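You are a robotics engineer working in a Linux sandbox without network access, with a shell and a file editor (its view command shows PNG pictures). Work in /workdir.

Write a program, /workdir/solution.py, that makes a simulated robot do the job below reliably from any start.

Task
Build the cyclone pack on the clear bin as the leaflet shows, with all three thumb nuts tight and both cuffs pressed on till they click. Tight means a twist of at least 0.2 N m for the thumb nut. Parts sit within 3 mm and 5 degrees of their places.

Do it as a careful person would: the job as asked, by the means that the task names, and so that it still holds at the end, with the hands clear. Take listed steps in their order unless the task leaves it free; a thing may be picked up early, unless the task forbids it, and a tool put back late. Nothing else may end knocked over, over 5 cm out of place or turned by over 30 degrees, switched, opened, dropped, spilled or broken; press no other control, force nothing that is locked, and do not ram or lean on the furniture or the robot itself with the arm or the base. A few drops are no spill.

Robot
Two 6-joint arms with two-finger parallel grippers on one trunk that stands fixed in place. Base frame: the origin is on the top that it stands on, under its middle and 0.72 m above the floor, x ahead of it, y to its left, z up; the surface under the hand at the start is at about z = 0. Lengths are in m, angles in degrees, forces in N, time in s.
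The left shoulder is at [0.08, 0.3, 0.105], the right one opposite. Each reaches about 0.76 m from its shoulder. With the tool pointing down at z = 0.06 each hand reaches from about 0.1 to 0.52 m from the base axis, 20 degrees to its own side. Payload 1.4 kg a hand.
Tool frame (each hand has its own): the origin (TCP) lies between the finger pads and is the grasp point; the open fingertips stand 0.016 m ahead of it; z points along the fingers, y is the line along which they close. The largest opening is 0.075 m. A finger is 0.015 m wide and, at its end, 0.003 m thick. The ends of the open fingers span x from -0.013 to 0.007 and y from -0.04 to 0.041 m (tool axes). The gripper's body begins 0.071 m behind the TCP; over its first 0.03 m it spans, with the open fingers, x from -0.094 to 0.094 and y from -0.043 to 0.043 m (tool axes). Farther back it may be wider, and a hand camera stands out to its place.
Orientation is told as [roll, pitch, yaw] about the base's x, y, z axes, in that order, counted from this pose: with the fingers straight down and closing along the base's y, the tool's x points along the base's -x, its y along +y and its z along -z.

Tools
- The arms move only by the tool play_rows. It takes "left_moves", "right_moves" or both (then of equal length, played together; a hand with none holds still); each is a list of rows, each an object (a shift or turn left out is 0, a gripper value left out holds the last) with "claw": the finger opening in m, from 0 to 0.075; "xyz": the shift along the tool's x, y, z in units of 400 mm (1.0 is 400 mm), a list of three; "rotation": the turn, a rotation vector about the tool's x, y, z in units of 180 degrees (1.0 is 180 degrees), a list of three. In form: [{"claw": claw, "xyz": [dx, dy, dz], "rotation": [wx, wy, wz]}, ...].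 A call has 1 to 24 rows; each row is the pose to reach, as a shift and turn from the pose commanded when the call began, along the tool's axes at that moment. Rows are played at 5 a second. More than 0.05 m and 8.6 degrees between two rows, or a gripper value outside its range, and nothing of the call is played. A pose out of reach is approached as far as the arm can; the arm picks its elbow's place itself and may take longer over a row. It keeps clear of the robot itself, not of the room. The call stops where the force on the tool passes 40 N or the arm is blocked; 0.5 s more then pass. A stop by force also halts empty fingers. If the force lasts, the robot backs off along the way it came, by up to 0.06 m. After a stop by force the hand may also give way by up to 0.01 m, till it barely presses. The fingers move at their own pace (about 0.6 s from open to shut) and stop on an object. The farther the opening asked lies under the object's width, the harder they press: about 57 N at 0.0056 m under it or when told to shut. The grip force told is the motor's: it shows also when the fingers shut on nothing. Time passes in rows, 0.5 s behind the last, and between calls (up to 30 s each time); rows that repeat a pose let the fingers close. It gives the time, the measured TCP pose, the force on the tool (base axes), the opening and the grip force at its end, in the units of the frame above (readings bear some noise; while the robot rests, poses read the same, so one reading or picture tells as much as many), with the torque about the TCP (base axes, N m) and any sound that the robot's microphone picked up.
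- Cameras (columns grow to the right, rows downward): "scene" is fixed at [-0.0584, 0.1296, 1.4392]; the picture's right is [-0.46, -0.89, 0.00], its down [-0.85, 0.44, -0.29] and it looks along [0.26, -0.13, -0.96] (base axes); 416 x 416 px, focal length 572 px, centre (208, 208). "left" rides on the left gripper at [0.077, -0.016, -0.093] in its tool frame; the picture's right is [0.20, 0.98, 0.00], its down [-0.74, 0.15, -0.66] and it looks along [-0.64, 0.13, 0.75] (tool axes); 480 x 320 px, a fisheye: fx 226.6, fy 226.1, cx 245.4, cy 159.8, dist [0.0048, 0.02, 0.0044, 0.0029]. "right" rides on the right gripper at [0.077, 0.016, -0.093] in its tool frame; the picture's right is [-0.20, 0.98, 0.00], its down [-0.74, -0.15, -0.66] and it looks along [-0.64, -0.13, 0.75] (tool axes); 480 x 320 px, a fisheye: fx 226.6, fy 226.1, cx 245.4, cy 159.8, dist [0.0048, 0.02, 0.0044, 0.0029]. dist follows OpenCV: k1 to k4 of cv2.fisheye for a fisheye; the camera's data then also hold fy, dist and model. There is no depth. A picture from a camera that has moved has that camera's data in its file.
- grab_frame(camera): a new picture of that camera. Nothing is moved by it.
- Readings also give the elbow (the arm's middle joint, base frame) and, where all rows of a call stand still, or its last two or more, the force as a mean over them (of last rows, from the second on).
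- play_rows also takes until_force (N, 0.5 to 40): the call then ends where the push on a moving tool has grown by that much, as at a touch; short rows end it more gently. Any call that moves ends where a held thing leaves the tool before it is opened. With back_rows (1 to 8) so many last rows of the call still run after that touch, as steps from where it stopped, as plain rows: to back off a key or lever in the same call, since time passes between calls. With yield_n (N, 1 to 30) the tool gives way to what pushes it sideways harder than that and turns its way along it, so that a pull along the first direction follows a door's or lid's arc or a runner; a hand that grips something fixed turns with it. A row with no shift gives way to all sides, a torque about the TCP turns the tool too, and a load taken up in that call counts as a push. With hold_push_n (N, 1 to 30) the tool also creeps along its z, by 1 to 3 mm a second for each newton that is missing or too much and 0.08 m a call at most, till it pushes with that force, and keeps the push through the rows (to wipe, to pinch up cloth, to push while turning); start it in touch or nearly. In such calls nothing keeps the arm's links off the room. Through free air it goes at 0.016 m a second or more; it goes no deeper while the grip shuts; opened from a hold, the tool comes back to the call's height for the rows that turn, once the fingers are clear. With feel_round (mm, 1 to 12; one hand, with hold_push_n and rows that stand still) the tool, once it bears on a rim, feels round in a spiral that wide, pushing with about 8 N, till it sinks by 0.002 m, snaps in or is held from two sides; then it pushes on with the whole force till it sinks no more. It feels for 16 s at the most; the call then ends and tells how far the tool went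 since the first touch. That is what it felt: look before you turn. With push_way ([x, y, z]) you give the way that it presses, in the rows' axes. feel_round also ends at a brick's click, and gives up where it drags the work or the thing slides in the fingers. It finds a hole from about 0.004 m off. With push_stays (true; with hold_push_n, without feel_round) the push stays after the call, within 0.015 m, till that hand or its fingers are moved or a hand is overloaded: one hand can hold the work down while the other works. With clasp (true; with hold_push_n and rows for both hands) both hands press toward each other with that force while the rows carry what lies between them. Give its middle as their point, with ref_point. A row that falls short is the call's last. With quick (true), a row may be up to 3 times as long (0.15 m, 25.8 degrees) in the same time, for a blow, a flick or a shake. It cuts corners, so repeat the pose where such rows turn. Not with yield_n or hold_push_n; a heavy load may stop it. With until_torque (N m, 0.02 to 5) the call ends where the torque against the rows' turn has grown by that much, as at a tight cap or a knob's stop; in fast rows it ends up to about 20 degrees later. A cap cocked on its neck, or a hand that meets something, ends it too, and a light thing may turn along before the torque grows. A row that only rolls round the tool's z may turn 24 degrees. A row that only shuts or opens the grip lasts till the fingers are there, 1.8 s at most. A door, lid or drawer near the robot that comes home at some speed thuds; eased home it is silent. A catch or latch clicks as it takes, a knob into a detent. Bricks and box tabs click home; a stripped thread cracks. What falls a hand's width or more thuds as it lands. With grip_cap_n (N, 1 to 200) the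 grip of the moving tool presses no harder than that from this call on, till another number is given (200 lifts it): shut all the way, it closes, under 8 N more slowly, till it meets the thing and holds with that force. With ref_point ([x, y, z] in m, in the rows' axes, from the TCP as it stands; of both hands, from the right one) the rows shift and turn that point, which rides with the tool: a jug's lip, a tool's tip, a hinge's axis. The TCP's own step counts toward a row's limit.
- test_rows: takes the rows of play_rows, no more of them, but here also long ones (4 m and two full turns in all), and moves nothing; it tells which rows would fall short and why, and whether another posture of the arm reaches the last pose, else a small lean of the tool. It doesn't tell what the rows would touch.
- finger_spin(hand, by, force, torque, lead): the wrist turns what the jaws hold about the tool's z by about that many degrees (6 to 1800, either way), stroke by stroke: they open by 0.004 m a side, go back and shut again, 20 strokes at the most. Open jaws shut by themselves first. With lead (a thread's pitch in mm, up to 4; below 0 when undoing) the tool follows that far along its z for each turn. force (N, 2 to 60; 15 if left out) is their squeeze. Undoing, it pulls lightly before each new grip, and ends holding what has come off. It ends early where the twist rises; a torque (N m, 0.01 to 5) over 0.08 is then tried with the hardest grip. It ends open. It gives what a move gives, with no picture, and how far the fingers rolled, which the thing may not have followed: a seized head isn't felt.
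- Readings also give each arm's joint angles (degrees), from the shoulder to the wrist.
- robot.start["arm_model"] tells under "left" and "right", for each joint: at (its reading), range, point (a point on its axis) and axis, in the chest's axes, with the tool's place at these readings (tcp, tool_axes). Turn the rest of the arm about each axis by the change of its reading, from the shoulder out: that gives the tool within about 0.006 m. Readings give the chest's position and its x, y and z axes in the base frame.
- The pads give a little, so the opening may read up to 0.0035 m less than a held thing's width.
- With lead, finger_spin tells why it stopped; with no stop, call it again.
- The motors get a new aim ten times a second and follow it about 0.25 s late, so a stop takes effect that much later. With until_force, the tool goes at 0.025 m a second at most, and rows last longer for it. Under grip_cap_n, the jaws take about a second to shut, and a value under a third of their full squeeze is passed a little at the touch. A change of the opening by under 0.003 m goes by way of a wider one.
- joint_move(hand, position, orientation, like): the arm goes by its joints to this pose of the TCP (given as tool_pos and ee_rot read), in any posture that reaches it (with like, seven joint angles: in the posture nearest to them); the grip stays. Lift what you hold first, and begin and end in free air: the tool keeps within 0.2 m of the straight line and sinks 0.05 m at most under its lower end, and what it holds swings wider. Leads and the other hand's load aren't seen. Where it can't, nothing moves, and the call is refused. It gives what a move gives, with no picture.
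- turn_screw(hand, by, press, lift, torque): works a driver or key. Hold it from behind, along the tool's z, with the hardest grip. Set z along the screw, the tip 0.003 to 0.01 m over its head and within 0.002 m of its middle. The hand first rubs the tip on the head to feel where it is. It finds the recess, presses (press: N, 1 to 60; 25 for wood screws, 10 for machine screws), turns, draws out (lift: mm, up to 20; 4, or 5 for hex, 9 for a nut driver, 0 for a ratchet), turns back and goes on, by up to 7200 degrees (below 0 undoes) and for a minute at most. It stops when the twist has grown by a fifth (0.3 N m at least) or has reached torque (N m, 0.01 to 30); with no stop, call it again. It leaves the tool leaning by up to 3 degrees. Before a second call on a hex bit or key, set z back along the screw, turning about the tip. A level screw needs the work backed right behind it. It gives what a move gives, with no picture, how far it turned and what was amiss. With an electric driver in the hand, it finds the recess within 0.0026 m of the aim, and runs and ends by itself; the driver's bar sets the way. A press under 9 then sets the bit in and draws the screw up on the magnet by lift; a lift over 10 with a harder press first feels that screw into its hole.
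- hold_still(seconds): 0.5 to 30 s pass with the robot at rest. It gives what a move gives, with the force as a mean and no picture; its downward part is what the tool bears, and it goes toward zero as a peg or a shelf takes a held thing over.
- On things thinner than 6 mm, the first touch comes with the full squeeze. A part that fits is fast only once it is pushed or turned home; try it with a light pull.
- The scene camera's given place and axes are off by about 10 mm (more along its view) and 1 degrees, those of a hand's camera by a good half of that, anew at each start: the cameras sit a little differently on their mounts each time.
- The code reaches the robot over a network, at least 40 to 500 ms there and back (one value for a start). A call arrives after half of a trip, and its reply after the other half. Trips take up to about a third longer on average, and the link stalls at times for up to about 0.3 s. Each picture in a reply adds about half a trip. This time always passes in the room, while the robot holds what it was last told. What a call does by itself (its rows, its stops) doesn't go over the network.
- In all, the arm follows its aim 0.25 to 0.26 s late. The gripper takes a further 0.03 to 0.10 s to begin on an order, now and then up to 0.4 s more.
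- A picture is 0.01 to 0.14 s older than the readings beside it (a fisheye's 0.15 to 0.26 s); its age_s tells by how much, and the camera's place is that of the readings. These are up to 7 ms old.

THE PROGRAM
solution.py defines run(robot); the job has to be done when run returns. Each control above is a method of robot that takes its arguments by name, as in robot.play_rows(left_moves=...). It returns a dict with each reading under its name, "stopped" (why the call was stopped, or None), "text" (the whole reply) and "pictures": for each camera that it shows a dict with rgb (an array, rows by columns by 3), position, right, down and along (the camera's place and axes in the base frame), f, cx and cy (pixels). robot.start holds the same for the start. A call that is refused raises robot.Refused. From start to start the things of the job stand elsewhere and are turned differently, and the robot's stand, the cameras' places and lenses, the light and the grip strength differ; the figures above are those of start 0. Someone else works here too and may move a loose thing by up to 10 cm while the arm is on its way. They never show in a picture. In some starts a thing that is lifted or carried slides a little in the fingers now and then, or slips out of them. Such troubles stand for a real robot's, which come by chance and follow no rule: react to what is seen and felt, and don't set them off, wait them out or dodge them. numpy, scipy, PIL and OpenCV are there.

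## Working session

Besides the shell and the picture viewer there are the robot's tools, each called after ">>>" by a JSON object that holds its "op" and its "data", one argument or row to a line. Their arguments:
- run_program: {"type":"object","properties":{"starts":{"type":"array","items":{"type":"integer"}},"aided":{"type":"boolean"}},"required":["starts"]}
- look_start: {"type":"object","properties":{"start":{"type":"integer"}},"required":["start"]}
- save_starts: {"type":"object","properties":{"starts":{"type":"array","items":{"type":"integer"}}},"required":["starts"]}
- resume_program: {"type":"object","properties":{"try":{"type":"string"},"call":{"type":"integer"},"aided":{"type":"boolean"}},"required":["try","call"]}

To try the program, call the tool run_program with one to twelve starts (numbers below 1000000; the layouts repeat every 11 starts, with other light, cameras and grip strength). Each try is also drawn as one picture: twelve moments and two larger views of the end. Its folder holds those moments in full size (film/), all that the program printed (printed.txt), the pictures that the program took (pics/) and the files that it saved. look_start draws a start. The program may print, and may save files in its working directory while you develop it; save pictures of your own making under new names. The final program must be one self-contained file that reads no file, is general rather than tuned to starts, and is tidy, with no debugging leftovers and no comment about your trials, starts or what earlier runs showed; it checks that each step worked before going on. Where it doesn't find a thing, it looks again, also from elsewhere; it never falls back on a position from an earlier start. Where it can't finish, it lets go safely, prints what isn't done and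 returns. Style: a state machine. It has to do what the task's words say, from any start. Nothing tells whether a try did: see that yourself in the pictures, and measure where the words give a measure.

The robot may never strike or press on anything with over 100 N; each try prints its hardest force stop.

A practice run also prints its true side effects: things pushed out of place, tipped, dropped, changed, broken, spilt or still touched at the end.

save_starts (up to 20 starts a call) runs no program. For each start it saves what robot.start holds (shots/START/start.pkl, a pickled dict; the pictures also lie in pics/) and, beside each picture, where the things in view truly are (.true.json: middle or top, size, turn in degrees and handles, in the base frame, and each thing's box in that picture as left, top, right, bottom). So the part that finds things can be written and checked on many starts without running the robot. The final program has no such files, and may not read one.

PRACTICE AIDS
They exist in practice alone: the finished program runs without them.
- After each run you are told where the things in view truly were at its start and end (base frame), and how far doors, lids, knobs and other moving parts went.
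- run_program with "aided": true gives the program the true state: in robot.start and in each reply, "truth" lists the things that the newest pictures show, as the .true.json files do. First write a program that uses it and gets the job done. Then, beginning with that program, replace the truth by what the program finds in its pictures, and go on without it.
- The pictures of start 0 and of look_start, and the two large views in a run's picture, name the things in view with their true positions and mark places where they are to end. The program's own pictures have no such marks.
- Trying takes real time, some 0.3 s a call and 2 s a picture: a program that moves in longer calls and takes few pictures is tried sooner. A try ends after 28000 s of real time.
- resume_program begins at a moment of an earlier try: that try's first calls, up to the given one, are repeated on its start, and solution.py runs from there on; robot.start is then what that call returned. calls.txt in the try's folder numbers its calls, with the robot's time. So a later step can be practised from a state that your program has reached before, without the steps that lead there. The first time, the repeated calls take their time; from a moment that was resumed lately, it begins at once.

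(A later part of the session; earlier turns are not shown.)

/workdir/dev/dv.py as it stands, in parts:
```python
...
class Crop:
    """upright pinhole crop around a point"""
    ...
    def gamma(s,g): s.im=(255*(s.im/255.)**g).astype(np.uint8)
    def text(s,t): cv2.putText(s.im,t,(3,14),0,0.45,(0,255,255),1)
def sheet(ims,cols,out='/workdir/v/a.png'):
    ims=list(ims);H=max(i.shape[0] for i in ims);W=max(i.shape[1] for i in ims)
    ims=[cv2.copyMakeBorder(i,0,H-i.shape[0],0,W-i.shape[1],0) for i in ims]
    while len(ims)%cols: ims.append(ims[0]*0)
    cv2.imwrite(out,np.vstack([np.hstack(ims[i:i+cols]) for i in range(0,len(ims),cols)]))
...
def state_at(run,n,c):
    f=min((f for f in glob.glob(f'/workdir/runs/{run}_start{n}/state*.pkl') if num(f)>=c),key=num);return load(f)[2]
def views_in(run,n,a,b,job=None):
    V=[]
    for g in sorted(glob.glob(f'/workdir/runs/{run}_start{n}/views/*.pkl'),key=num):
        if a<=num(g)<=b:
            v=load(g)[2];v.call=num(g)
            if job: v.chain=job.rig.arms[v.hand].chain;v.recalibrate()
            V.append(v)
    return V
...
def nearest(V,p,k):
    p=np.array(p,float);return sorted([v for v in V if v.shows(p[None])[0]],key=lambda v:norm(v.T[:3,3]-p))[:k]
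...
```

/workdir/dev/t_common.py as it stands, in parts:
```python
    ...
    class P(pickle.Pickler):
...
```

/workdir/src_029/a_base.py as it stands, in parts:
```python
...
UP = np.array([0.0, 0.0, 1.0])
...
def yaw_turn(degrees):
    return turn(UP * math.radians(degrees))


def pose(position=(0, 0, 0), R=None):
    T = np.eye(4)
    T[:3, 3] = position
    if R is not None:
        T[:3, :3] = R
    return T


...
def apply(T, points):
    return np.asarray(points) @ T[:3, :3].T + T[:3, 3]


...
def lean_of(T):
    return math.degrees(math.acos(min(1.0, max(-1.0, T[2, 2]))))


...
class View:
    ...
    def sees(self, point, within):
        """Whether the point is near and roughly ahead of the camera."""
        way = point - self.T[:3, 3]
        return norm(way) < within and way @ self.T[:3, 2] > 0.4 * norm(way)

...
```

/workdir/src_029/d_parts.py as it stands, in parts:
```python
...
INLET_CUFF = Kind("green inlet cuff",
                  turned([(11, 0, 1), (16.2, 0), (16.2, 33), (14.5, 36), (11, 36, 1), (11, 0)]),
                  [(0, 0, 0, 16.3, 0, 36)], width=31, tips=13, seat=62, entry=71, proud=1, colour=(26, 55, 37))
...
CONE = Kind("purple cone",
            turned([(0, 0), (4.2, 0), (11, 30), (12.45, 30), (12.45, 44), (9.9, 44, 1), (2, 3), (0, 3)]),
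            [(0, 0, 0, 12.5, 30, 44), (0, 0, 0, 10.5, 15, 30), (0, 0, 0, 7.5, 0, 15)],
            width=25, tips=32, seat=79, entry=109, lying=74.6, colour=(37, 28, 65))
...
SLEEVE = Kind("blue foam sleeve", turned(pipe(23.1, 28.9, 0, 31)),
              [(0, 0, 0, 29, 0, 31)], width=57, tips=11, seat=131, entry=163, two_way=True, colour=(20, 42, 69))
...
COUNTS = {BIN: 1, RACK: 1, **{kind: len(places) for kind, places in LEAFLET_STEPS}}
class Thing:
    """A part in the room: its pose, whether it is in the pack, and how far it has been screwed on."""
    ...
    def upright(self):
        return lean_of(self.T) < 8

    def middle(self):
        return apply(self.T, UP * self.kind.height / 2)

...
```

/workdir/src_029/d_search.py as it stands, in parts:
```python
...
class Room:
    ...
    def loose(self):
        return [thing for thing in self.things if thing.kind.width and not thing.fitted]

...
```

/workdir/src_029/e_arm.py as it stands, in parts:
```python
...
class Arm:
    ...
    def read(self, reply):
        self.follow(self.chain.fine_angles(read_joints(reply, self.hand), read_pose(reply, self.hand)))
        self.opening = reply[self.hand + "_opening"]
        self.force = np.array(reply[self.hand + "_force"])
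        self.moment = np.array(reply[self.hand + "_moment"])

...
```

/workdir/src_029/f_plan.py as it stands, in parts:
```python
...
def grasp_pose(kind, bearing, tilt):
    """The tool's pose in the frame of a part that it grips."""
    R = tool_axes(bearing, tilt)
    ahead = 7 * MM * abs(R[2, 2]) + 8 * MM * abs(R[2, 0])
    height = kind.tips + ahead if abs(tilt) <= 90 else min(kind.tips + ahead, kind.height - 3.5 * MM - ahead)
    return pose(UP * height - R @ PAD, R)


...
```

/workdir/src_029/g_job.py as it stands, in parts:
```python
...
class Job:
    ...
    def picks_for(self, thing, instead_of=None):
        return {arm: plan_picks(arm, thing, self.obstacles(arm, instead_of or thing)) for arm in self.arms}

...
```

```bash
cd /workdir; for r in 024_start17 024_start22 027_start40 028_start49 022_start10 022_start3 022_start5; do echo "== $r"; [ -f runs/$r/log.txt ] && grep -B9 -m1 "PRINT Setback.*slipped" runs/$r/log.txt | cut -c1-200 || ls runs/$r; done; grep -h "SLID" runs/02[478]_start*/log.txt | cut -c1-150
```

```text
== 024_start17
[542 1002] == choose grey vortex plate cpu 165 MB 227
[544 1006]    approach True 48 right tilt 26 goal [375.4  -2.2 115. ] 0 cost 0.96 room [22.9  7.2] aside [0. 0. 0.] at [ 411.9 -277.     0. ]
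[544 1006] == pick grey vortex plate cpu 167 MB 227
[545 1006]    fit pick/fit plate q 0.32 283 [-0.5 -0.4  0.2  0.   0.   2.5]
[548 1012]    settle True [0.9 1.2 2.3] [-0.4 -0.2 -0.2] [-0.3 -0.1  0.1]
[549 1013]    grip 0.0 F[0.5 0.  0.7] M[-0.05  0.02 -0.02] o0.0314
[550 1016] == carry grey vortex plate cpu 167 MB 227
[550 1016] == dropped grey vortex plate cpu 167 MB 227
[551 1017]    text: ['stopped in row 1 (right hand): the held thing left the tool; the commanded pose is now the measured one']
[551 1017] PRINT Setback: the grey vortex plate slipped out of the fingers.
== 024_start22
[451 784]    settle True [-0.4 -0.5  1.7] [-0.4 -0.5 -1.5] [ 0.8 -0.2  0.7] [0.1 0.2 0. ]
[452 785]    grip 0.0 F[ 0.2 -0.7  1.1] M[0.01 0.05 0.  ] o0.0317
[454 789]    settle True [-2.7  0.6 -0.2] [0.  0.7 0.4] [-0.   0.1 -0.1]
[455 791] == carry grey vortex plate cpu 204 MB 222
[456 791]    held grey vortex plate q 0.52 [ 0.5  0.4  0.  -0.  -0.1 -0.3] o 0.0317
[456 791] PRINT Setback: the way is barred for the grey vortex plate.
[456 791] == put_back grey vortex plate cpu 207 MB 222
[458 824]    grip 0.048 F[-0.1 -0.6  0. ] M[-0.01  0.04  0.02] o0.0477
[458 824] == dropped grey vortex plate cpu 233 MB 222
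[459 825] PRINT Setback: the grey vortex plate slipped out of the fingers.
== 027_start40
[158 274]    approach True 88 right tilt 20 goal [290.4  -1.8  62. ] 0 cost 0.5 room [42.6  9.7] aside [0. 0. 0.] at [ 283.1 -306.5    0. ]
[158 274] == pick green inlet cuff cpu 69 MB 223
[160 275]    fit pick/fit green q 0.65 88 [-0.5  0.4  0.6  0.   0.   0. ]
[163 281]    settle True [1.  0.3 1. ] [0.  0.5 0.1] [0.  0.  0.2]
[164 283]    grip 0.0 F[ 0.2 -0.8  1.3] M[0.   0.02 0.05] o0.0305
[165 285] == carry green inlet cuff cpu 69 MB 223
[166 286]    text: ['stopped in row 1 (right hand): the held thing left the tool; the commanded pose is now the measured one']
[167 286]    held green inlet cuff q 0.01 [ 0.  -0.   0.   0.  -0.1 -0. ] o 0.0
[167 286] == dropped green inlet cuff cpu 70 MB 223
[168 289] PRINT Setback: the green inlet cuff slipped out of the fingers.
== 028_start49
[520 886] == pick grey vortex plate cpu 201 MB 234
[522 887]    fit pick/fit plate q 0.48 285 [-0.7  0.2  0.   0.   0.   0.1]
[525 892]    settle True [ 0.7 -1.   2.8] [-0.3 -0.3  0.4] [-0.  -0.  -0.1]
[526 893]    grip 0.0 F[ 0.  -0.1  0.4] M[-0.03  0.02  0.04] o0.0309
[528 896]    settle True [-1.9  1.  -0.5] [-0.4 -0.4 -0.4] [-0.   0.2  0.1]
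[529 899] == carry grey vortex plate cpu 202 MB 234
[531 900]    held grey vortex plate q 0.57 203 [ 0.3  0.1 -0.   0.1 -0.1  0.3] o 0.0309
[533 907]    text: ['stopped in row 10 (right hand): the held thing left the tool; the commanded pose is now the measured one']
[533 907] == dropped grey vortex plate cpu 206 MB 234
[534 908] PRINT Setback: the grey vortex plate slipped out of the fingers.
== 022_start10
[571 1015] == choose purple filter lid cpu 209 MB 237
[573 1021]    approach True 20 right tilt 32 cost 0.94 room [51.  9.] aside [0. 0. 0.] at [ 611. -254.    0.]
[573 1021] == pick purple filter lid cpu 210 MB 237
[574 1021]    fit pick/fit lid q 0.48 184 [-0.1 -0.2  0.3  0.   0.  -0.1]
[576 1025]    settle True [ 0.5  0.6 -1. ] [-0.1  0.2  0.1]
[577 1027]    grip 0.0 F[1.2 0.1 0.8] M[-0.01  0.07 -0.02] o0.0313
[578 1029]    text: ['stopped in row 8 (right hand): the held thing left the tool; the commanded pose is now the measured one']
[578 1029] == carry purple filter lid cpu 210 MB 237
[578 1029] == dropped purple filter lid cpu 210 MB 237
[579 1031] PRINT Setback: the purple filter lid slipped out of the fingers.
== 022_start3
[489 792] == pick purple filter lid cpu 179 MB 238
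[490 792]    fit pick/fit lid q 0.43 219 [1.7 0.1 0.9 0.  0.  0.1]
[494 798]    settle True [-1.  -0.3  3.6] [-0.2 -0.3  1.5] [ 0.  -0.3 -0.3] [ 0.1 -0.  -0. ]
[495 799]    grip 0.0 F[-1.3  0.1  0.2] M[-0.03  0.02 -0.01] o0.0312
[496 802] == carry purple filter lid cpu 179 MB 238
[497 802]    held purple filter lid q 0.12 [0.5 0.2 0.4 0.  0.6 0.1] o 0.0312
[499 805]    text: ['stopped in row 10 (right hand): the held thing left the tool; the commanded pose is now the measured one']
[499 805] == dropped purple filter lid cpu 180 MB 238
[500 806]    text: ["right hand out of reach, approached as far as the arm can: row 2 (row 2: the arm can't take that pose from this posture; short by 0.005 m and 0.0 degrees)"]
[500 806] PRINT Setback: the purple filter lid slipped out of the fingers.
== 022_start5
[494 858]    approach True 21 left tilt 32 cost 2.07 room [9.2 3.5] aside [0. 0. 0.] at [275.4  44.9   0. ]
[494 858] == pick purple cone cpu 237 MB 252
[495 858]    fit pick/fit cone q 0.53 88 [-0.2  0.2  0.3  0.   0.   0. ]
[498 863]    settle True [ 0.8 -1.   2.3] [-0.5  0.   0.4] [-0.1 -0.   0.1]
[499 864]    grip 0.0 F[-0.6 -0.3  0. ] M[ 0.   -0.02 -0.01] o0.0239
[500 866] == carry purple cone cpu 237 MB 252
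[501 866]    held purple cone q 0.42 [-0.4  0.3  1.1  0.1 -0.7  0. ] alt 0.47 [-2.5  0.   1.8 -0.  -2.4 -0. ] o 0.0237
[503 870]    text: ['stopped in row 8 (left hand): the held thing left the tool; the commanded pose is now the measured one']
[503 870] == dropped purple cone cpu 238 MB 252
[504 871] PRINT Setback: the purple cone slipped out of the fingers.
[474 843]    held grey vortex plate q 0.14 [ 0.8  0.2  0.4  0.1  0.3 -1.3] SLID 0.34 [ 2.1  0.1 -5.3  0.1  0.2  0.4] o 0.0295
[96 197]    held red dust tube q 0.25 [-0.3 -0.5  0.2 -0.1  2.7  0. ] SLID 0.57 [-2.1 -0.4 -3.1 -0.2  0.7 -0.4] o 0.0296
[96 182]    held red dust tube q 0.33 [ 0.1  0.1  1.3  0.1 -1.5 -0. ] SLID 0.56 [-0.1  0.3  3.6  0.  -0.2 -0.3] o 0.0311
[117 214]    held green inlet cuff q 0.09 [ 0.5  0.   1.  -0.1 -0.6  0. ] SLID 0.64 [ 6.4  0.1  0.4 -0.4 -0.1 -0. ] o 0.0296
[820 1479]    held thumb nut q 0.12 [ 0.2 -0.   0.3 -0.  -0.2 -0. ] SLID 0.74 [ 1.3 -0.   3.3 -0.1 -2.3  0. ] o 0.024
[790 1200]    held orange gasket q 0.27 [1.1 0.2 0.1 0.2 0.1 0.2] SLID 0.56 [ 1.1  0.4  0.1  0.3 -0.2  7.4] o 0.0223
[208 309]    held mesh shroud q 0.25 [-0.2 -0.  -0.1  0.1  0.1  0. ] SLID 0.54 [ 1.4  0.  -7.9  0.1  2.5 -0.3] o 0.0523
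[518 794]    held grey vortex plate q 0.34 [ 1.2  0.2  0.5  0.1  1.1 -0.5] SLID 0.56 [1.2 0.2 0.5 0.2 1.1 4.5] o 0.0301
[325 596]    held black cone carrier q 0.19 [-0.4  0.  -0.6  0.2 -0.3 -0.4] SLID 0.63 [-0.1  0.1 -4.   0.2  0.3  3.7] o 0.0146
[621 1107]    held white pleated filter q 0.28 [-0.9  0.6 -0.2  0.  -2.6 -0. ] SLID 0.49 [ 0.9  0.3 -2.8  0.1  0.5 -0.4] o 0.042
[510 986]    held purple cone q 0.35 [-0.2 -0.3  1.1  0.   0.6 -0.1] SLID 0.62 [-0.7  0.2  4.3  0.1  0.   1. ] o 0.0238
[633 1198]    held white pleated filter q 0.29 [ 1.7  0.3 -0.9  0.1  2.7 -0.1] SLID 0.49 [ 4.8 -0.4 -3.3  0.   3.8  0.1] o 0.0421
[667 1258]    held blue foam sleeve q 0.23 [ 0.4  0.2  0.6  0.1 -3.2 -0. ] SLID 0.57 [ 6.3  0.  -0.1  0.4 -0.6  0. ] o 0.0544
[627 1042]    held white pleated filter q 0.24 87 [ 0.1 -0.4 -0.8 -0.1  0.9  0. ] SLID 0.47 [-0.7 -0.2 -4.3  0.1  0.9  0.9] o 0.0418
[676 1026]    held blue foam sleeve q 0.33 121 [ 0.7 -0.1  0.8  0.1 -4.3  0. ] SLID 0.64 [ 2.3  0.2  1.3 -0.1 -0.7  0.5] o 0.0552
```

```bash
cd /workdir; cat > dev/a14.py <<'EOF'
exec(open('/workdir/dev/dv.py').read());ims=[]
for n,a,b,p,h in [(58,240,330,(.466,.155,.027),.1),(61,585,680,(.535,-.156,.034),.1),(66,506,600,(.449,.025,.053),.1),(60,572,700,(.446,.14,.009),.1),(59,803,836,(.492,-.036,.028),.1),(62,171,202,(.305,-.039,.025),.1),(65,342,469,(.339,-.093,.01),.1)]:
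    job=state_at('029',n,a);V=views_in('029',n,a,b,job);N=nearest(V,p,30);N=[v for v in N if v.sees(np.array(p),0.5)] or N
    for v in N[:6:2]:
        C=Crop(v,p,h,230);C.gamma(0.7);C.text(f'{n} {v.call}');ims.append(C.im)
    while len(ims)%3: ims.append(ims[0]*0)
sheet(ims,6)
EOF
python3 dev/a14.py && echo ok
```

```text
ok
```

View /workdir/v/a.png

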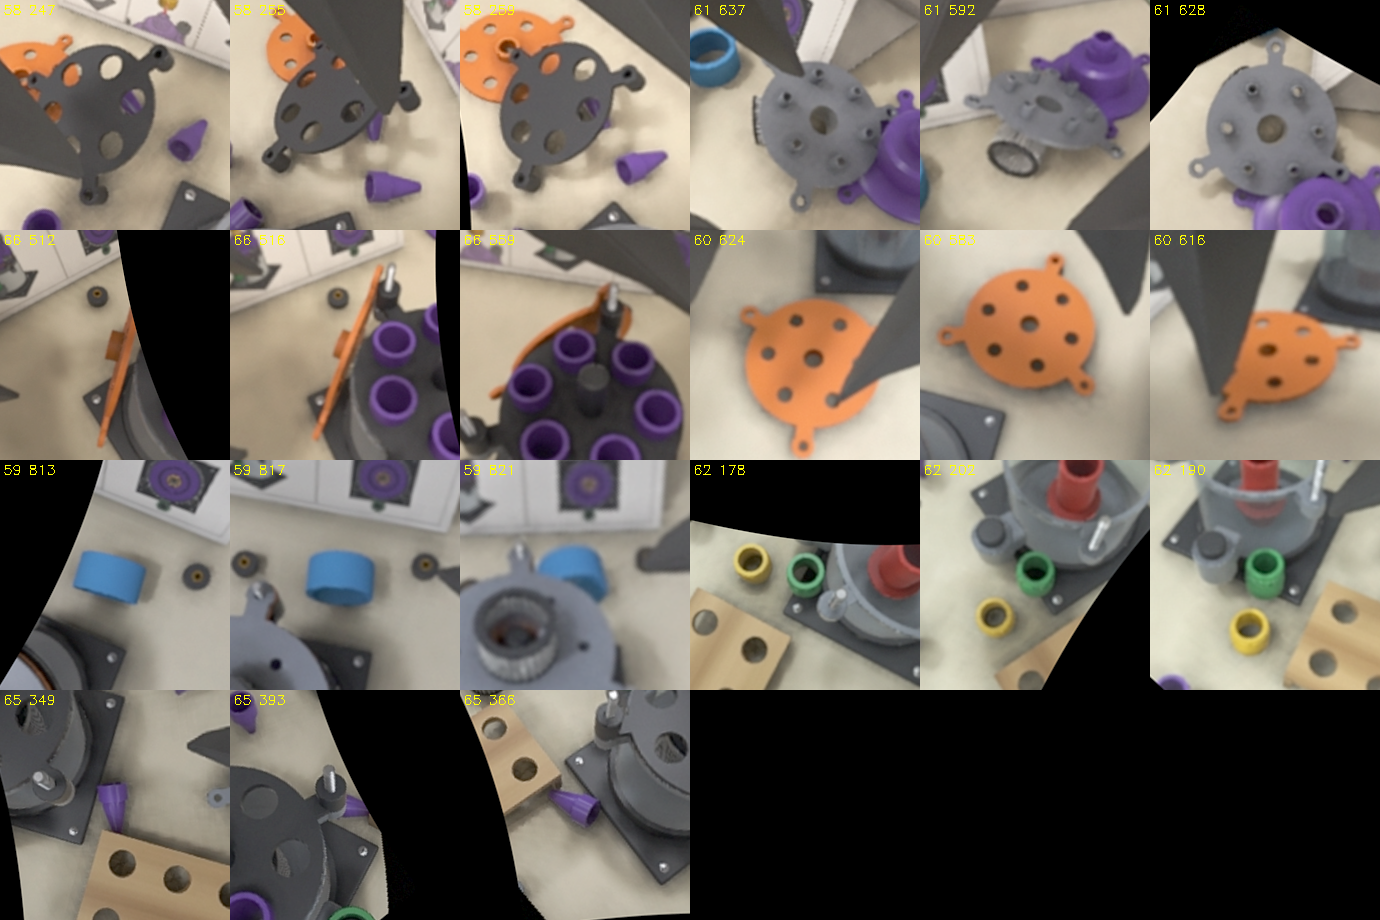

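```bash
cd /workdir; cat > dev/a15.py <<'EOF'
exec(open('/workdir/dev/dv.py').read())
def grasps_all(kind,T,tilts,yaws=(0,)):
    return {(tilt,b):tool for tilt in tilts for b in range(0,360,15) for tool in [T@grasp_pose(kind,b,tilt)] if tool[2,2]<-0.45}
g0=grasps_at
for n,c,kind in[(59,887,SLEEVE),(62,225,INLET_CUFF),(65,600,CONE)]:
    job=state_at('029',n,c);R=job.room
    for t in R.things: t.kind=next(k for k in COUNTS if k.name==t.kind.name)
    th=[t for t in R.loose() if t.kind is kind]
    if not th: print(n,'none');continue
    th=th[0];print(n,th.middle().round(3),round(lean_of(th.T)),th.T[:3,2].round(2))
    grasps_at=grasps_all;t=time.process_time();picks=job.picks_for(th);grasps_at=g0
    print('  rolled',{a.hand:[(k,round(p.room*1e3)) for k,p in P.items()][:8] for a,P in picks.items()},round(time.process_time()-t))
    for yaw in(-45,-30,-15,15,30,45):
        if th.upright(): break
        c0=apply(th.T,UP*(kind.tips+0.005));t2=Thing(kind,pose(c0,yaw_turn(yaw))@pose(-c0)@th.T)
        print('  yaw',yaw,{a.hand:[(k,round(p.room*1e3)) for k,p in P.items()][:5] for a,P in job.picks_for(t2,th).items()})
EOF
python3 dev/a15.py
```

```text
59 none
62 none
65 none
```

```bash
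cd /workdir; for n in 59 62 65; do grep -n "== choose" runs/029_start$n/log.txt | tail -n 5 | cut -c1-40 | tr '\n' ' '; echo; done; grep -n "def load" -A12 dev/t_common.py
```

```text
506:[836 1637] == choose blue foam sleev 527:[862 1709] == choose blue foam sleev 547:[887 1769] == choose blue foam sleev 556:[918 1822] == choose blue foam sleev 565:[948 1890] == choose blue foam sleev 
30:[155 223] == choose green inlet cuff  48:[202 290] == choose green inlet cuff  68:[225 350] == choose green inlet cuff  77:[254 394] == choose green inlet cuff  86:[283 457] == choose green inlet cuff  
285:[568 943] == choose purple cone cpu  313:[608 999] == choose purple cone cpu  322:[640 1050] == choose purple cone cpu 331:[670 1109] == choose purple cone cpu 340:[700 1168] == choose purple cone cpu 
17:def load(path,robot=None):
18-    G=dump.__globals__
19-    class U(pickle.Unpickler):
20-        def persistent_load(s,k): return robot if k=='_robot' else None if k=='_none' else G[k]
21-    return U(open(path,'rb')).load()
```

```bash
cd /workdir; sed -i 's/\[(59,887,SLEEVE),(62,225,INLET_CUFF),(65,600,CONE)\]/[(59,862,SLEEVE),(62,202,INLET_CUFF),(65,568,CONE)]/; s/th=th\[0\];/th=min(th,key=lambda t:norm(t.middle()[:2]-[.37,0]));/' dev/a15.py; python3 dev/a15.py
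```

```text
59 [ 0.487 -0.034  0.028] 90 [0.99 0.13 0.  ]
  rolled {'left': [], 'right': []} 2
  yaw -45 {'left': [], 'right': []}
  yaw -30 {'left': [], 'right': []}
  yaw -15 {'left': [], 'right': []}
  yaw 15 {'left': [], 'right': []}
  yaw 30 {'left': [], 'right': []}
  yaw 45 {'left': [], 'right': []}
62 [ 0.305 -0.039  0.026] 1 [0.02 0.   1.  ]
  rolled {'left': [], 'right': []} 2
65 [ 0.336 -0.096  0.01 ] 75 [0.9  0.36 0.27]
  rolled {'left': [], 'right': []} 2
  yaw -45 {'left': [], 'right': []}
  yaw -30 {'left': [], 'right': []}
  yaw -15 {'left': [], 'right': []}
  yaw 15 {'left': [], 'right': []}
  yaw 30 {'left': [], 'right': []}
  yaw 45 {'left': [], 'right': []}
```

```bash
cd /workdir; cat src/a_base.py
```

```text
"""Builds the cyclone pack on the clear bin with two arms and their hand cameras."""
import copy
import itertools
import math

import cv2
import numpy as np
import scipy.sparse as sparse
from scipy.ndimage import gaussian_filter
from scipy.optimize import linear_sum_assignment
from scipy.spatial import ConvexHull
from scipy.spatial.transform import Rotation

cv2.setNumThreads(1)

HANDS = ("left", "right")
SIDE = {"left": 1, "right": -1}
JOINTS = [0, 1, 3, 4, 5, 6]
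TOOL_DOWN = np.diag([-1.0, 1.0, -1.0])
UP = np.array([0.0, 0.0, 1.0])
MM = 0.001


# ---------------------------------------------------------------- geometry

def norm(v):
    return math.sqrt(float(np.dot(v, v)))


def wrap(degrees):
    return (degrees + 180.0) % 360.0 - 180.0


def turn(vector):
    """Rotation matrix of a rotation vector."""
    angle = norm(vector)
    if angle < 1e-12:
        return np.eye(3)
    x, y, z = np.asarray(vector) / angle
    c, s = math.cos(angle), math.sin(angle)
    d = 1 - c
    return np.array([[c + x * x * d, x * y * d - z * s, x * z * d + y * s],
                     [x * y * d + z * s, c + y * y * d, y * z * d - x * s],
                     [x * z * d - y * s, y * z * d + x * s, c + z * z * d]])


def turn_vector(R):
    """Rotation vector of a rotation matrix."""
    v = 0.5 * np.array([R[2, 1] - R[1, 2], R[0, 2] - R[2, 0], R[1, 0] - R[0, 1]])
    s, c = norm(v), 0.5 * (R[0, 0] + R[1, 1] + R[2, 2] - 1)
    if c < -0.9:
        return Rotation.from_matrix(R).as_rotvec()
    return v if s < 1e-9 else v * (math.atan2(s, c) / s)


def yaw_turn(degrees):
    return turn(UP * math.radians(degrees))


def pose(position=(0, 0, 0), R=None):
    T = np.eye(4)
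    T[:3, 3] = position
    if R is not None:
        T[:3, :3] = R
    return T


def inverse(T):
    return pose(-T[:3, :3].T @ T[:3, 3], T[:3, :3].T)


def apply(T, points):
    return np.asarray(points) @ T[:3, :3].T + T[:3, 3]


def shifted(T, shift):
    return pose(T[:3, 3] + shift, T[:3, :3])


def at_height(T, z):
    return shifted(T, UP * (z - T[2, 3]))


def nudged(T, step):
    """T moved by step[:3] and turned about its own origin by step[3:] (outer axes)."""
    return pose(T[:3, 3] + step[:3], turn(step[3:]) @ T[:3, :3])


def gap(A, B):
    """The step that nudges A onto B."""
    return np.concatenate([B[:3, 3] - A[:3, 3], turn_vector(B[:3, :3] @ A[:3, :3].T)])


def yaw_of(T):
    return math.degrees(math.atan2(T[1, 0] - T[0, 1], T[0, 0] + T[1, 1]))


def lean_of(T):
    return math.degrees(math.acos(min(1.0, max(-1.0, T[2, 2]))))


def tool_axes(heading, tilt):
    """Fingers leaning by tilt towards heading, closing along a level line."""
    return yaw_turn(heading) @ turn([0, -math.radians(tilt), 0]) @ TOOL_DOWN


def read_pose(reply, hand):
    R = Rotation.from_euler("xyz", reply[hand + "_ee_rot"], degrees=True).as_matrix()
    return pose(reply[hand + "_tool_pos"], R @ TOOL_DOWN)


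def read_joints(reply, hand):
    return np.radians(np.array(reply[hand + "_joint angles"], float)[JOINTS])


def cross_rows(a, b):
    return a[..., [1, 2, 0]] * b[..., [2, 0, 1]] - a[..., [2, 0, 1]] * b[..., [1, 2, 0]]


def angle_about(axis, a, b):
    """The turn about axis that takes the direction a nearest to b."""
    return math.atan2(axis @ cross_rows(a, b), a @ b - (a @ axis) * (b @ axis))


# ---------------------------------------------------------------- arm model

class Chain:
    """Kinematics of one arm and the errors between its readings and its true pose."""

    OFFSETS, MOUNT, SAG = slice(0, 6), slice(6, 12), slice(12, 16)
    LENS, BASE, LINKS = slice(16, 20), slice(20, 26), slice(26, 41)
    ERROR_MEAN = np.r_[np.radians([0, 0.2, -0.6, 0, 0, 0]), np.zeros(6), np.radians([0.05, 0.12, 0.27, 0.66]),
                       0.35, 0.2, -0.6, 0, 0, 0, -2 * MM, np.radians([0, -0.9, 0]), np.zeros(15)]
    ERROR_SPREAD = np.r_[np.radians([1, 1, 1.5, 3, 3, 4]), [7 * MM] * 3, np.radians([0.5] * 3),
                         np.radians([0.03, 0.07, 0.12, 0.3]), 0.4, 0.4, 0.6, 0.6,
                         6 * MM, 6 * MM, 3 * MM, np.radians([0.6, 0.6, 0.3]), [0.6 * MM] * 15]
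    PLAY = np.radians([0.11, 0.02, 0.02, 0.02, 0.06, 0.03])

    def __init__(self, model, chest):
        self.zero = np.radians(np.array(model["at"])[JOINTS])
        self.limits = np.radians(np.array(model["range"])[JOINTS])
        self.points = np.array(model["point"])[JOINTS] + chest
        axes = np.array(model["axis"])[JOINTS]
        self.axes = axes / np.linalg.norm(axes, axis=1)[:, None]
        R = Rotation.from_matrix(np.array(model["tool_axes"]).T).as_matrix()
        self.tool = pose(np.array(model["tcp"]) + chest, R)
        self.errors, self.white = self.ERROR_MEAN.copy(), np.full(3, 180.0)

    def frames(self, q, flawed=False):
        """Tool pose, a point on and the direction of each joint axis, and each link's turn."""
        R, t = np.eye(3), np.zeros(3)
        if flawed:
            base, links = self.errors[self.BASE], self.errors[self.LINKS].reshape(5, 3)
            R = turn(base[3:])
            t = self.points[0] + base[:3] - R @ self.points[0]
        points, axes, turns = np.empty((6, 3)), np.empty((6, 3)), []
        for i in range(6):
            points[i] = R @ self.points[i] + t
            axes[i] = R @ self.axes[i]
            Q = turn(axes[i] * (q[i] - self.zero[i]))
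            R, t = Q @ R, Q @ (t - points[i]) + points[i]
            turns.append(R)
            if flawed and i < 5:
                t = t + R @ links[i]
        return pose(t, R) @ self.tool, points, axes, turns

    def forward(self, q):
        """The pose of the tool as the robot reads and commands it."""
        return self.frames(q)[0]

    def true_angles(self, q, drift):
        """drift tells, from -1 to 1, on which side of its play each joint lies."""
        angles = q + self.errors[self.OFFSETS] - self.PLAY * drift
        angles[1:5] += self.errors[self.SAG] * self.weight_torque(q)[1:5]
        return angles

    def true_pose(self, q, drift=0.0):
        return self.frames(self.true_angles(q, drift), True)[0]

    def mount(self):
        error = self.errors[self.MOUNT]
        return pose(error[:3], turn(error[3:]))

    def error_slopes(self, q, camera):
        """How the camera's pose (6) and lens (4) change with each of the errors."""
        _, pivots, axes, turns = self.frames(self.true_angles(q, 0.0), True)
        eye, slopes = camera[:3, 3], np.zeros((10, len(self.errors)))
        joints = np.vstack([cross_rows(axes, eye - pivots).T, axes.T])
        slopes[:6, self.OFFSETS] = joints
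        slopes[:6, self.MOUNT] = np.kron(np.eye(2), camera[:3, :3])
        slopes[:6, self.SAG] = joints[:, 1:5] * self.weight_torque(q)[1:5]
        slopes[6:, self.LENS] = np.eye(4)
        slopes[:6, self.BASE] = np.eye(6)
        slopes[:3, self.BASE][:, 3:] = cross_rows(np.eye(3), eye - pivots[0]).T
        slopes[:3, self.LINKS] = np.hstack(turns[:5])
        return slopes

    def weight_torque(self, q):
        """Torque of the arm's own weight on each joint."""
        T, p, axes, _ = self.frames(q)
        centres = [(p[1] + p[2]) / 2, (p[2] + p[3]) / 2, (p[3] + p[4]) / 2, p[5],
                   apply(T, [-0.04, 0, -0.09])]
        torque = np.zeros(6)
        for link, (mass, centre) in enumerate(zip((1.2, 0.9, 0.4, 0.4, 0.6), centres)):
            lever = centre - p[:link + 2]
            a = axes[:link + 2]
            torque[:link + 2] += 9.81 * mass * (a[:, 1] * lever[:, 0] - a[:, 0] * lever[:, 1])
        return torque

    def jacobian(self, q, flawed=False):
        T, points, axes, _ = self.frames(q, flawed)
        return T, np.vstack([cross_rows(axes, T[:3, 3] - points).T, axes.T])

    def guess(self, T):
        """Joint angles for T in closed form, good to a degree or two, and whatever their limits."""
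        p, axes = self.points, self.axes
        wrist = p[4] + axes[4] * ((p[5] - p[4]) @ axes[4])
        motion = T @ inverse(self.tool)
        swing = angle_about(axes[0], wrist - p[0], apply(motion, wrist) - p[0])
        motion = pose(p[0], turn(-swing * axes[0])) @ pose(-p[0]) @ motion
        last = motion[:3, :3] @ axes[5]
        pitch = angle_about(axes[1], axes[4], cross_rows(axes[1], last))
        R = turn(pitch * axes[1])
        bend = angle_about(axes[4], axes[5], R.T @ last)
        roll = turn_vector((R @ turn(bend * axes[4])).T @ motion[:3, :3]) @ axes[5]
        span = apply(motion, wrist) - R @ (wrist - p[3]) - p[1]
        upper, fore = p[2] - p[1], p[3] - p[2]
        a, b, c = norm(upper), norm(fore), norm(span)
        elbow = math.acos(min(1.0, max(-1.0, (c * c - a * a - b * b) / (2 * a * b))))
        elbow -= angle_about(axes[1], upper, fore)
        shoulder = angle_about(axes[1], upper + turn(elbow * axes[1]) @ fore, span)
        q = self.zero + [swing, shoulder, elbow, pitch - shoulder - elbow, bend, roll]
        return (q - self.errors[self.OFFSETS] + math.pi) % (2 * math.pi) - math.pi

    def solve(self, T, margin=3.0):
        """Joint readings at which the tool truly is at T, or None."""
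        low = self.limits[:, 0] + math.radians(margin)
        high = self.limits[:, 1] - math.radians(margin)
        low[2] = max(low[2], math.radians(14))
        q = self.guess(T)
        for step in range(6):
            slack = 0.0 if step > 1 else 0.1
            if (q < low - slack).any() or (q > high + slack).any():
                return None
            now, J = self.jacobian(self.true_angles(q, 0.0), True)
            error = gap(now, T)
            if step > 1 and norm(error) < 5e-5:
                return q
            q = q + J.T @ np.linalg.solve(J @ J.T + 1e-7 * np.eye(6), error)
        return None

    def fine_angles(self, q, T):
        """The joint readings q made finer by the reading T of the tool's pose."""
        now, J = self.jacobian(q)
        weight = np.r_[[12.0] * 3, [1.0] * 3]
        J = J * weight[:, None]
        return q + np.linalg.solve(J.T @ J + np.eye(6), J.T @ (gap(now, T) * weight))


# ---------------------------------------------------------------- cameras

def hull_planes(corners):
    """Faces of the convex body with these corners (mm)."""
    return np.unique(ConvexHull(np.array(corners) * MM).equations.round(7), axis=0)


def finger_piece(*levels):
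    return hull_planes([(x, y, z) for z, back, thick in levels for x in (7, back) for y in (0, thick)])


FINGER_HULLS = [finger_piece((16, -5, 2.8), (9, -10.5, 3.9), (-11.8, -29, 7.4)),
                finger_piece((-11.8, -29, 7.4), (-45, -59, 21.4), (-58, -72, 25))]
PALM_HULL = hull_planes([(x, y, z) for x in (-94, 8) for y in (-50, 50) for z in (-54, -130)])


class View:
    """A hand camera's picture with its calibrated pose."""

    def __init__(self, picture, hand, chain, q, drift, opening, other_arm):
        self.rgb = np.asarray(picture["rgb"])
        self.hand, self.chain, self.q, self.drift, self.opening = hand, chain, q, drift, opening
        axes = np.c_[picture["right"], picture["down"], picture["along"]]
        read = pose(picture["position"], Rotation.from_matrix(axes).as_matrix())
        self.on_tool = inverse(chain.forward(q)) @ read
        self.told = np.array([picture["f"], picture["fy"], picture["cx"], picture["cy"]], float)
        self.dist = np.array(picture["dist"], float)
        self.other_arm, self.gradient = other_arm, None
        self.recalibrate()

    def recalibrate(self):
        self.tool = self.chain.true_pose(self.q, self.drift)
        self.T = self.tool @ self.on_tool @ self.chain.mount()
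        self.lens = self.told + self.chain.errors[Chain.LENS]

    def taken_from(self, q, other_arm):
        """The view, without a picture, that the same camera would have at the joint angles q."""
        view = copy.copy(self)
        view.q, view.drift, view.opening, view.other_arm = q, 0.0, 0.075, other_arm
        view.rgb = view.gradient = None
        view.recalibrate()
        return view

    def inside(self, pixels):
        u, v = pixels[..., 0], pixels[..., 1]
        return (u > 3) & (u < 476) & (v > 3) & (v < 316) & (np.hypot(u - 245, v - 160) < 245)

    def behind_hand(self, points, margin=1.2 * MM):
        """Whether the camera's own hand hides each point."""
        back = inverse(self.tool)
        eye = apply(back, self.T[:3, 3])
        way = apply(back, points) - eye
        pieces = [(PALM_HULL, np.ones(3), 0.0)]
        pieces += [(planes, np.array([1, side, 1]), self.opening / 2) for planes in FINGER_HULLS for side in (-1, 1)]
        hidden = np.zeros(len(points), bool)
        for planes, mirror, out in pieces:
            rate = (way * mirror) @ planes[:, :3].T + 1e-12
            share = (margin - planes[:, 3] - planes[:, :3] @ (eye * mirror - [0, out, 0])) / rate
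            enter = np.where(rate < 0, share, 0).max(1)
            hidden |= enter < np.where(rate > 0, share, 1).min(1, initial=1)
        return hidden

    def behind_other_arm(self, points):
        way = points - self.T[:3, 3]
        length = np.linalg.norm(way, axis=1)[:, None]
        centres = self.other_arm[:, :3] - self.T[:3, 3]
        along = np.clip((way / length) @ centres.T, 0, length)
        return ((centres ** 2).sum(1) - 2 * along * ((way / length) @ centres.T) + along ** 2
                < self.other_arm[:, 3] ** 2).any(1)

    def shows(self, points, margin=1.2 * MM):
        """Whether each point is in the picture and not behind the robot."""
        shown = self.inside(self.project(points))
        shown[shown] = ~(self.behind_hand(points[shown], margin) | self.behind_other_arm(points[shown]))
        return shown

    def sees(self, point, within):
        """Whether the point is near and roughly ahead of the camera."""
        way = point - self.T[:3, 3]
        return norm(way) < within and way @ self.T[:3, 2] > 0.4 * norm(way)

    def free_pixels(self):
        """Mask of the pixels that show the room."""
        pixels = np.dstack(np.meshgrid(np.arange(120), np.arange(80))).reshape(-1, 2) * 4 + 1.5
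        free = self.inside(pixels) & ~self.behind_hand(self.T[:3, 3] + self.rays(pixels), 3 * MM)
        return np.kron(free.reshape(80, 120), np.ones((4, 4))).astype(np.uint8)

    def slopes(self):
        """Colour gradients along x and y, on a scale that does not depend on the light."""
        if self.gradient is None:
            light = cv2.GaussianBlur((self.rgb.astype(np.float32) / 180) ** 2.2, (0, 0), 0.6)
            around = cv2.blur(cv2.blur(light.mean(2), (15, 15)), (15, 15)) + 0.03
            gradient = np.dstack([cv2.Scharr(light, -1, 1, 0), cv2.Scharr(light, -1, 0, 1)])
            self.gradient = np.round(gradient * (52 * around ** -0.8)[..., None]).astype(np.int16)
        return self.gradient

    def bend(self, angle):
        k, a = self.dist, angle * angle
        return angle * (1 + a * (k[0] + a * (k[1] + a * (k[2] + a * k[3]))))

    def pixels_of(self, X):
        """Pixels of points given in the camera's frame."""
        r = np.hypot(X[..., 0], X[..., 1]) + 1e-12
        scale = self.bend(np.arctan2(r, X[..., 2])) / r
        return X[..., :2] * scale[..., None] * self.lens[:2] + self.lens[2:]

    def project(self, points):
        return self.pixels_of((np.asarray(points) - self.T[:3, 3]) @ self.T[:3, :3])

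    def bearings(self, pixels):
        """Unit rays of pixels in the camera's frame."""
        xy = (np.asarray(pixels, float) - self.lens[2:]) / self.lens[:2]
        r = np.hypot(xy[..., 0], xy[..., 1]) + 1e-12
        table = np.linspace(0, 1.5, 600)
        angle = np.interp(r, self.bend(table), table)
        return np.concatenate([xy * (np.sin(angle) / r)[..., None], np.cos(angle)[..., None]], -1)

    def rays(self, pixels):
        return self.bearings(pixels) @ self.T[:3, :3].T

    def on_plane(self, pixels, height):
        ray = self.rays(pixels)
        return self.T[:3, 3] + ray * ((height - self.T[2, 3]) / ray[..., 2])[..., None]
```

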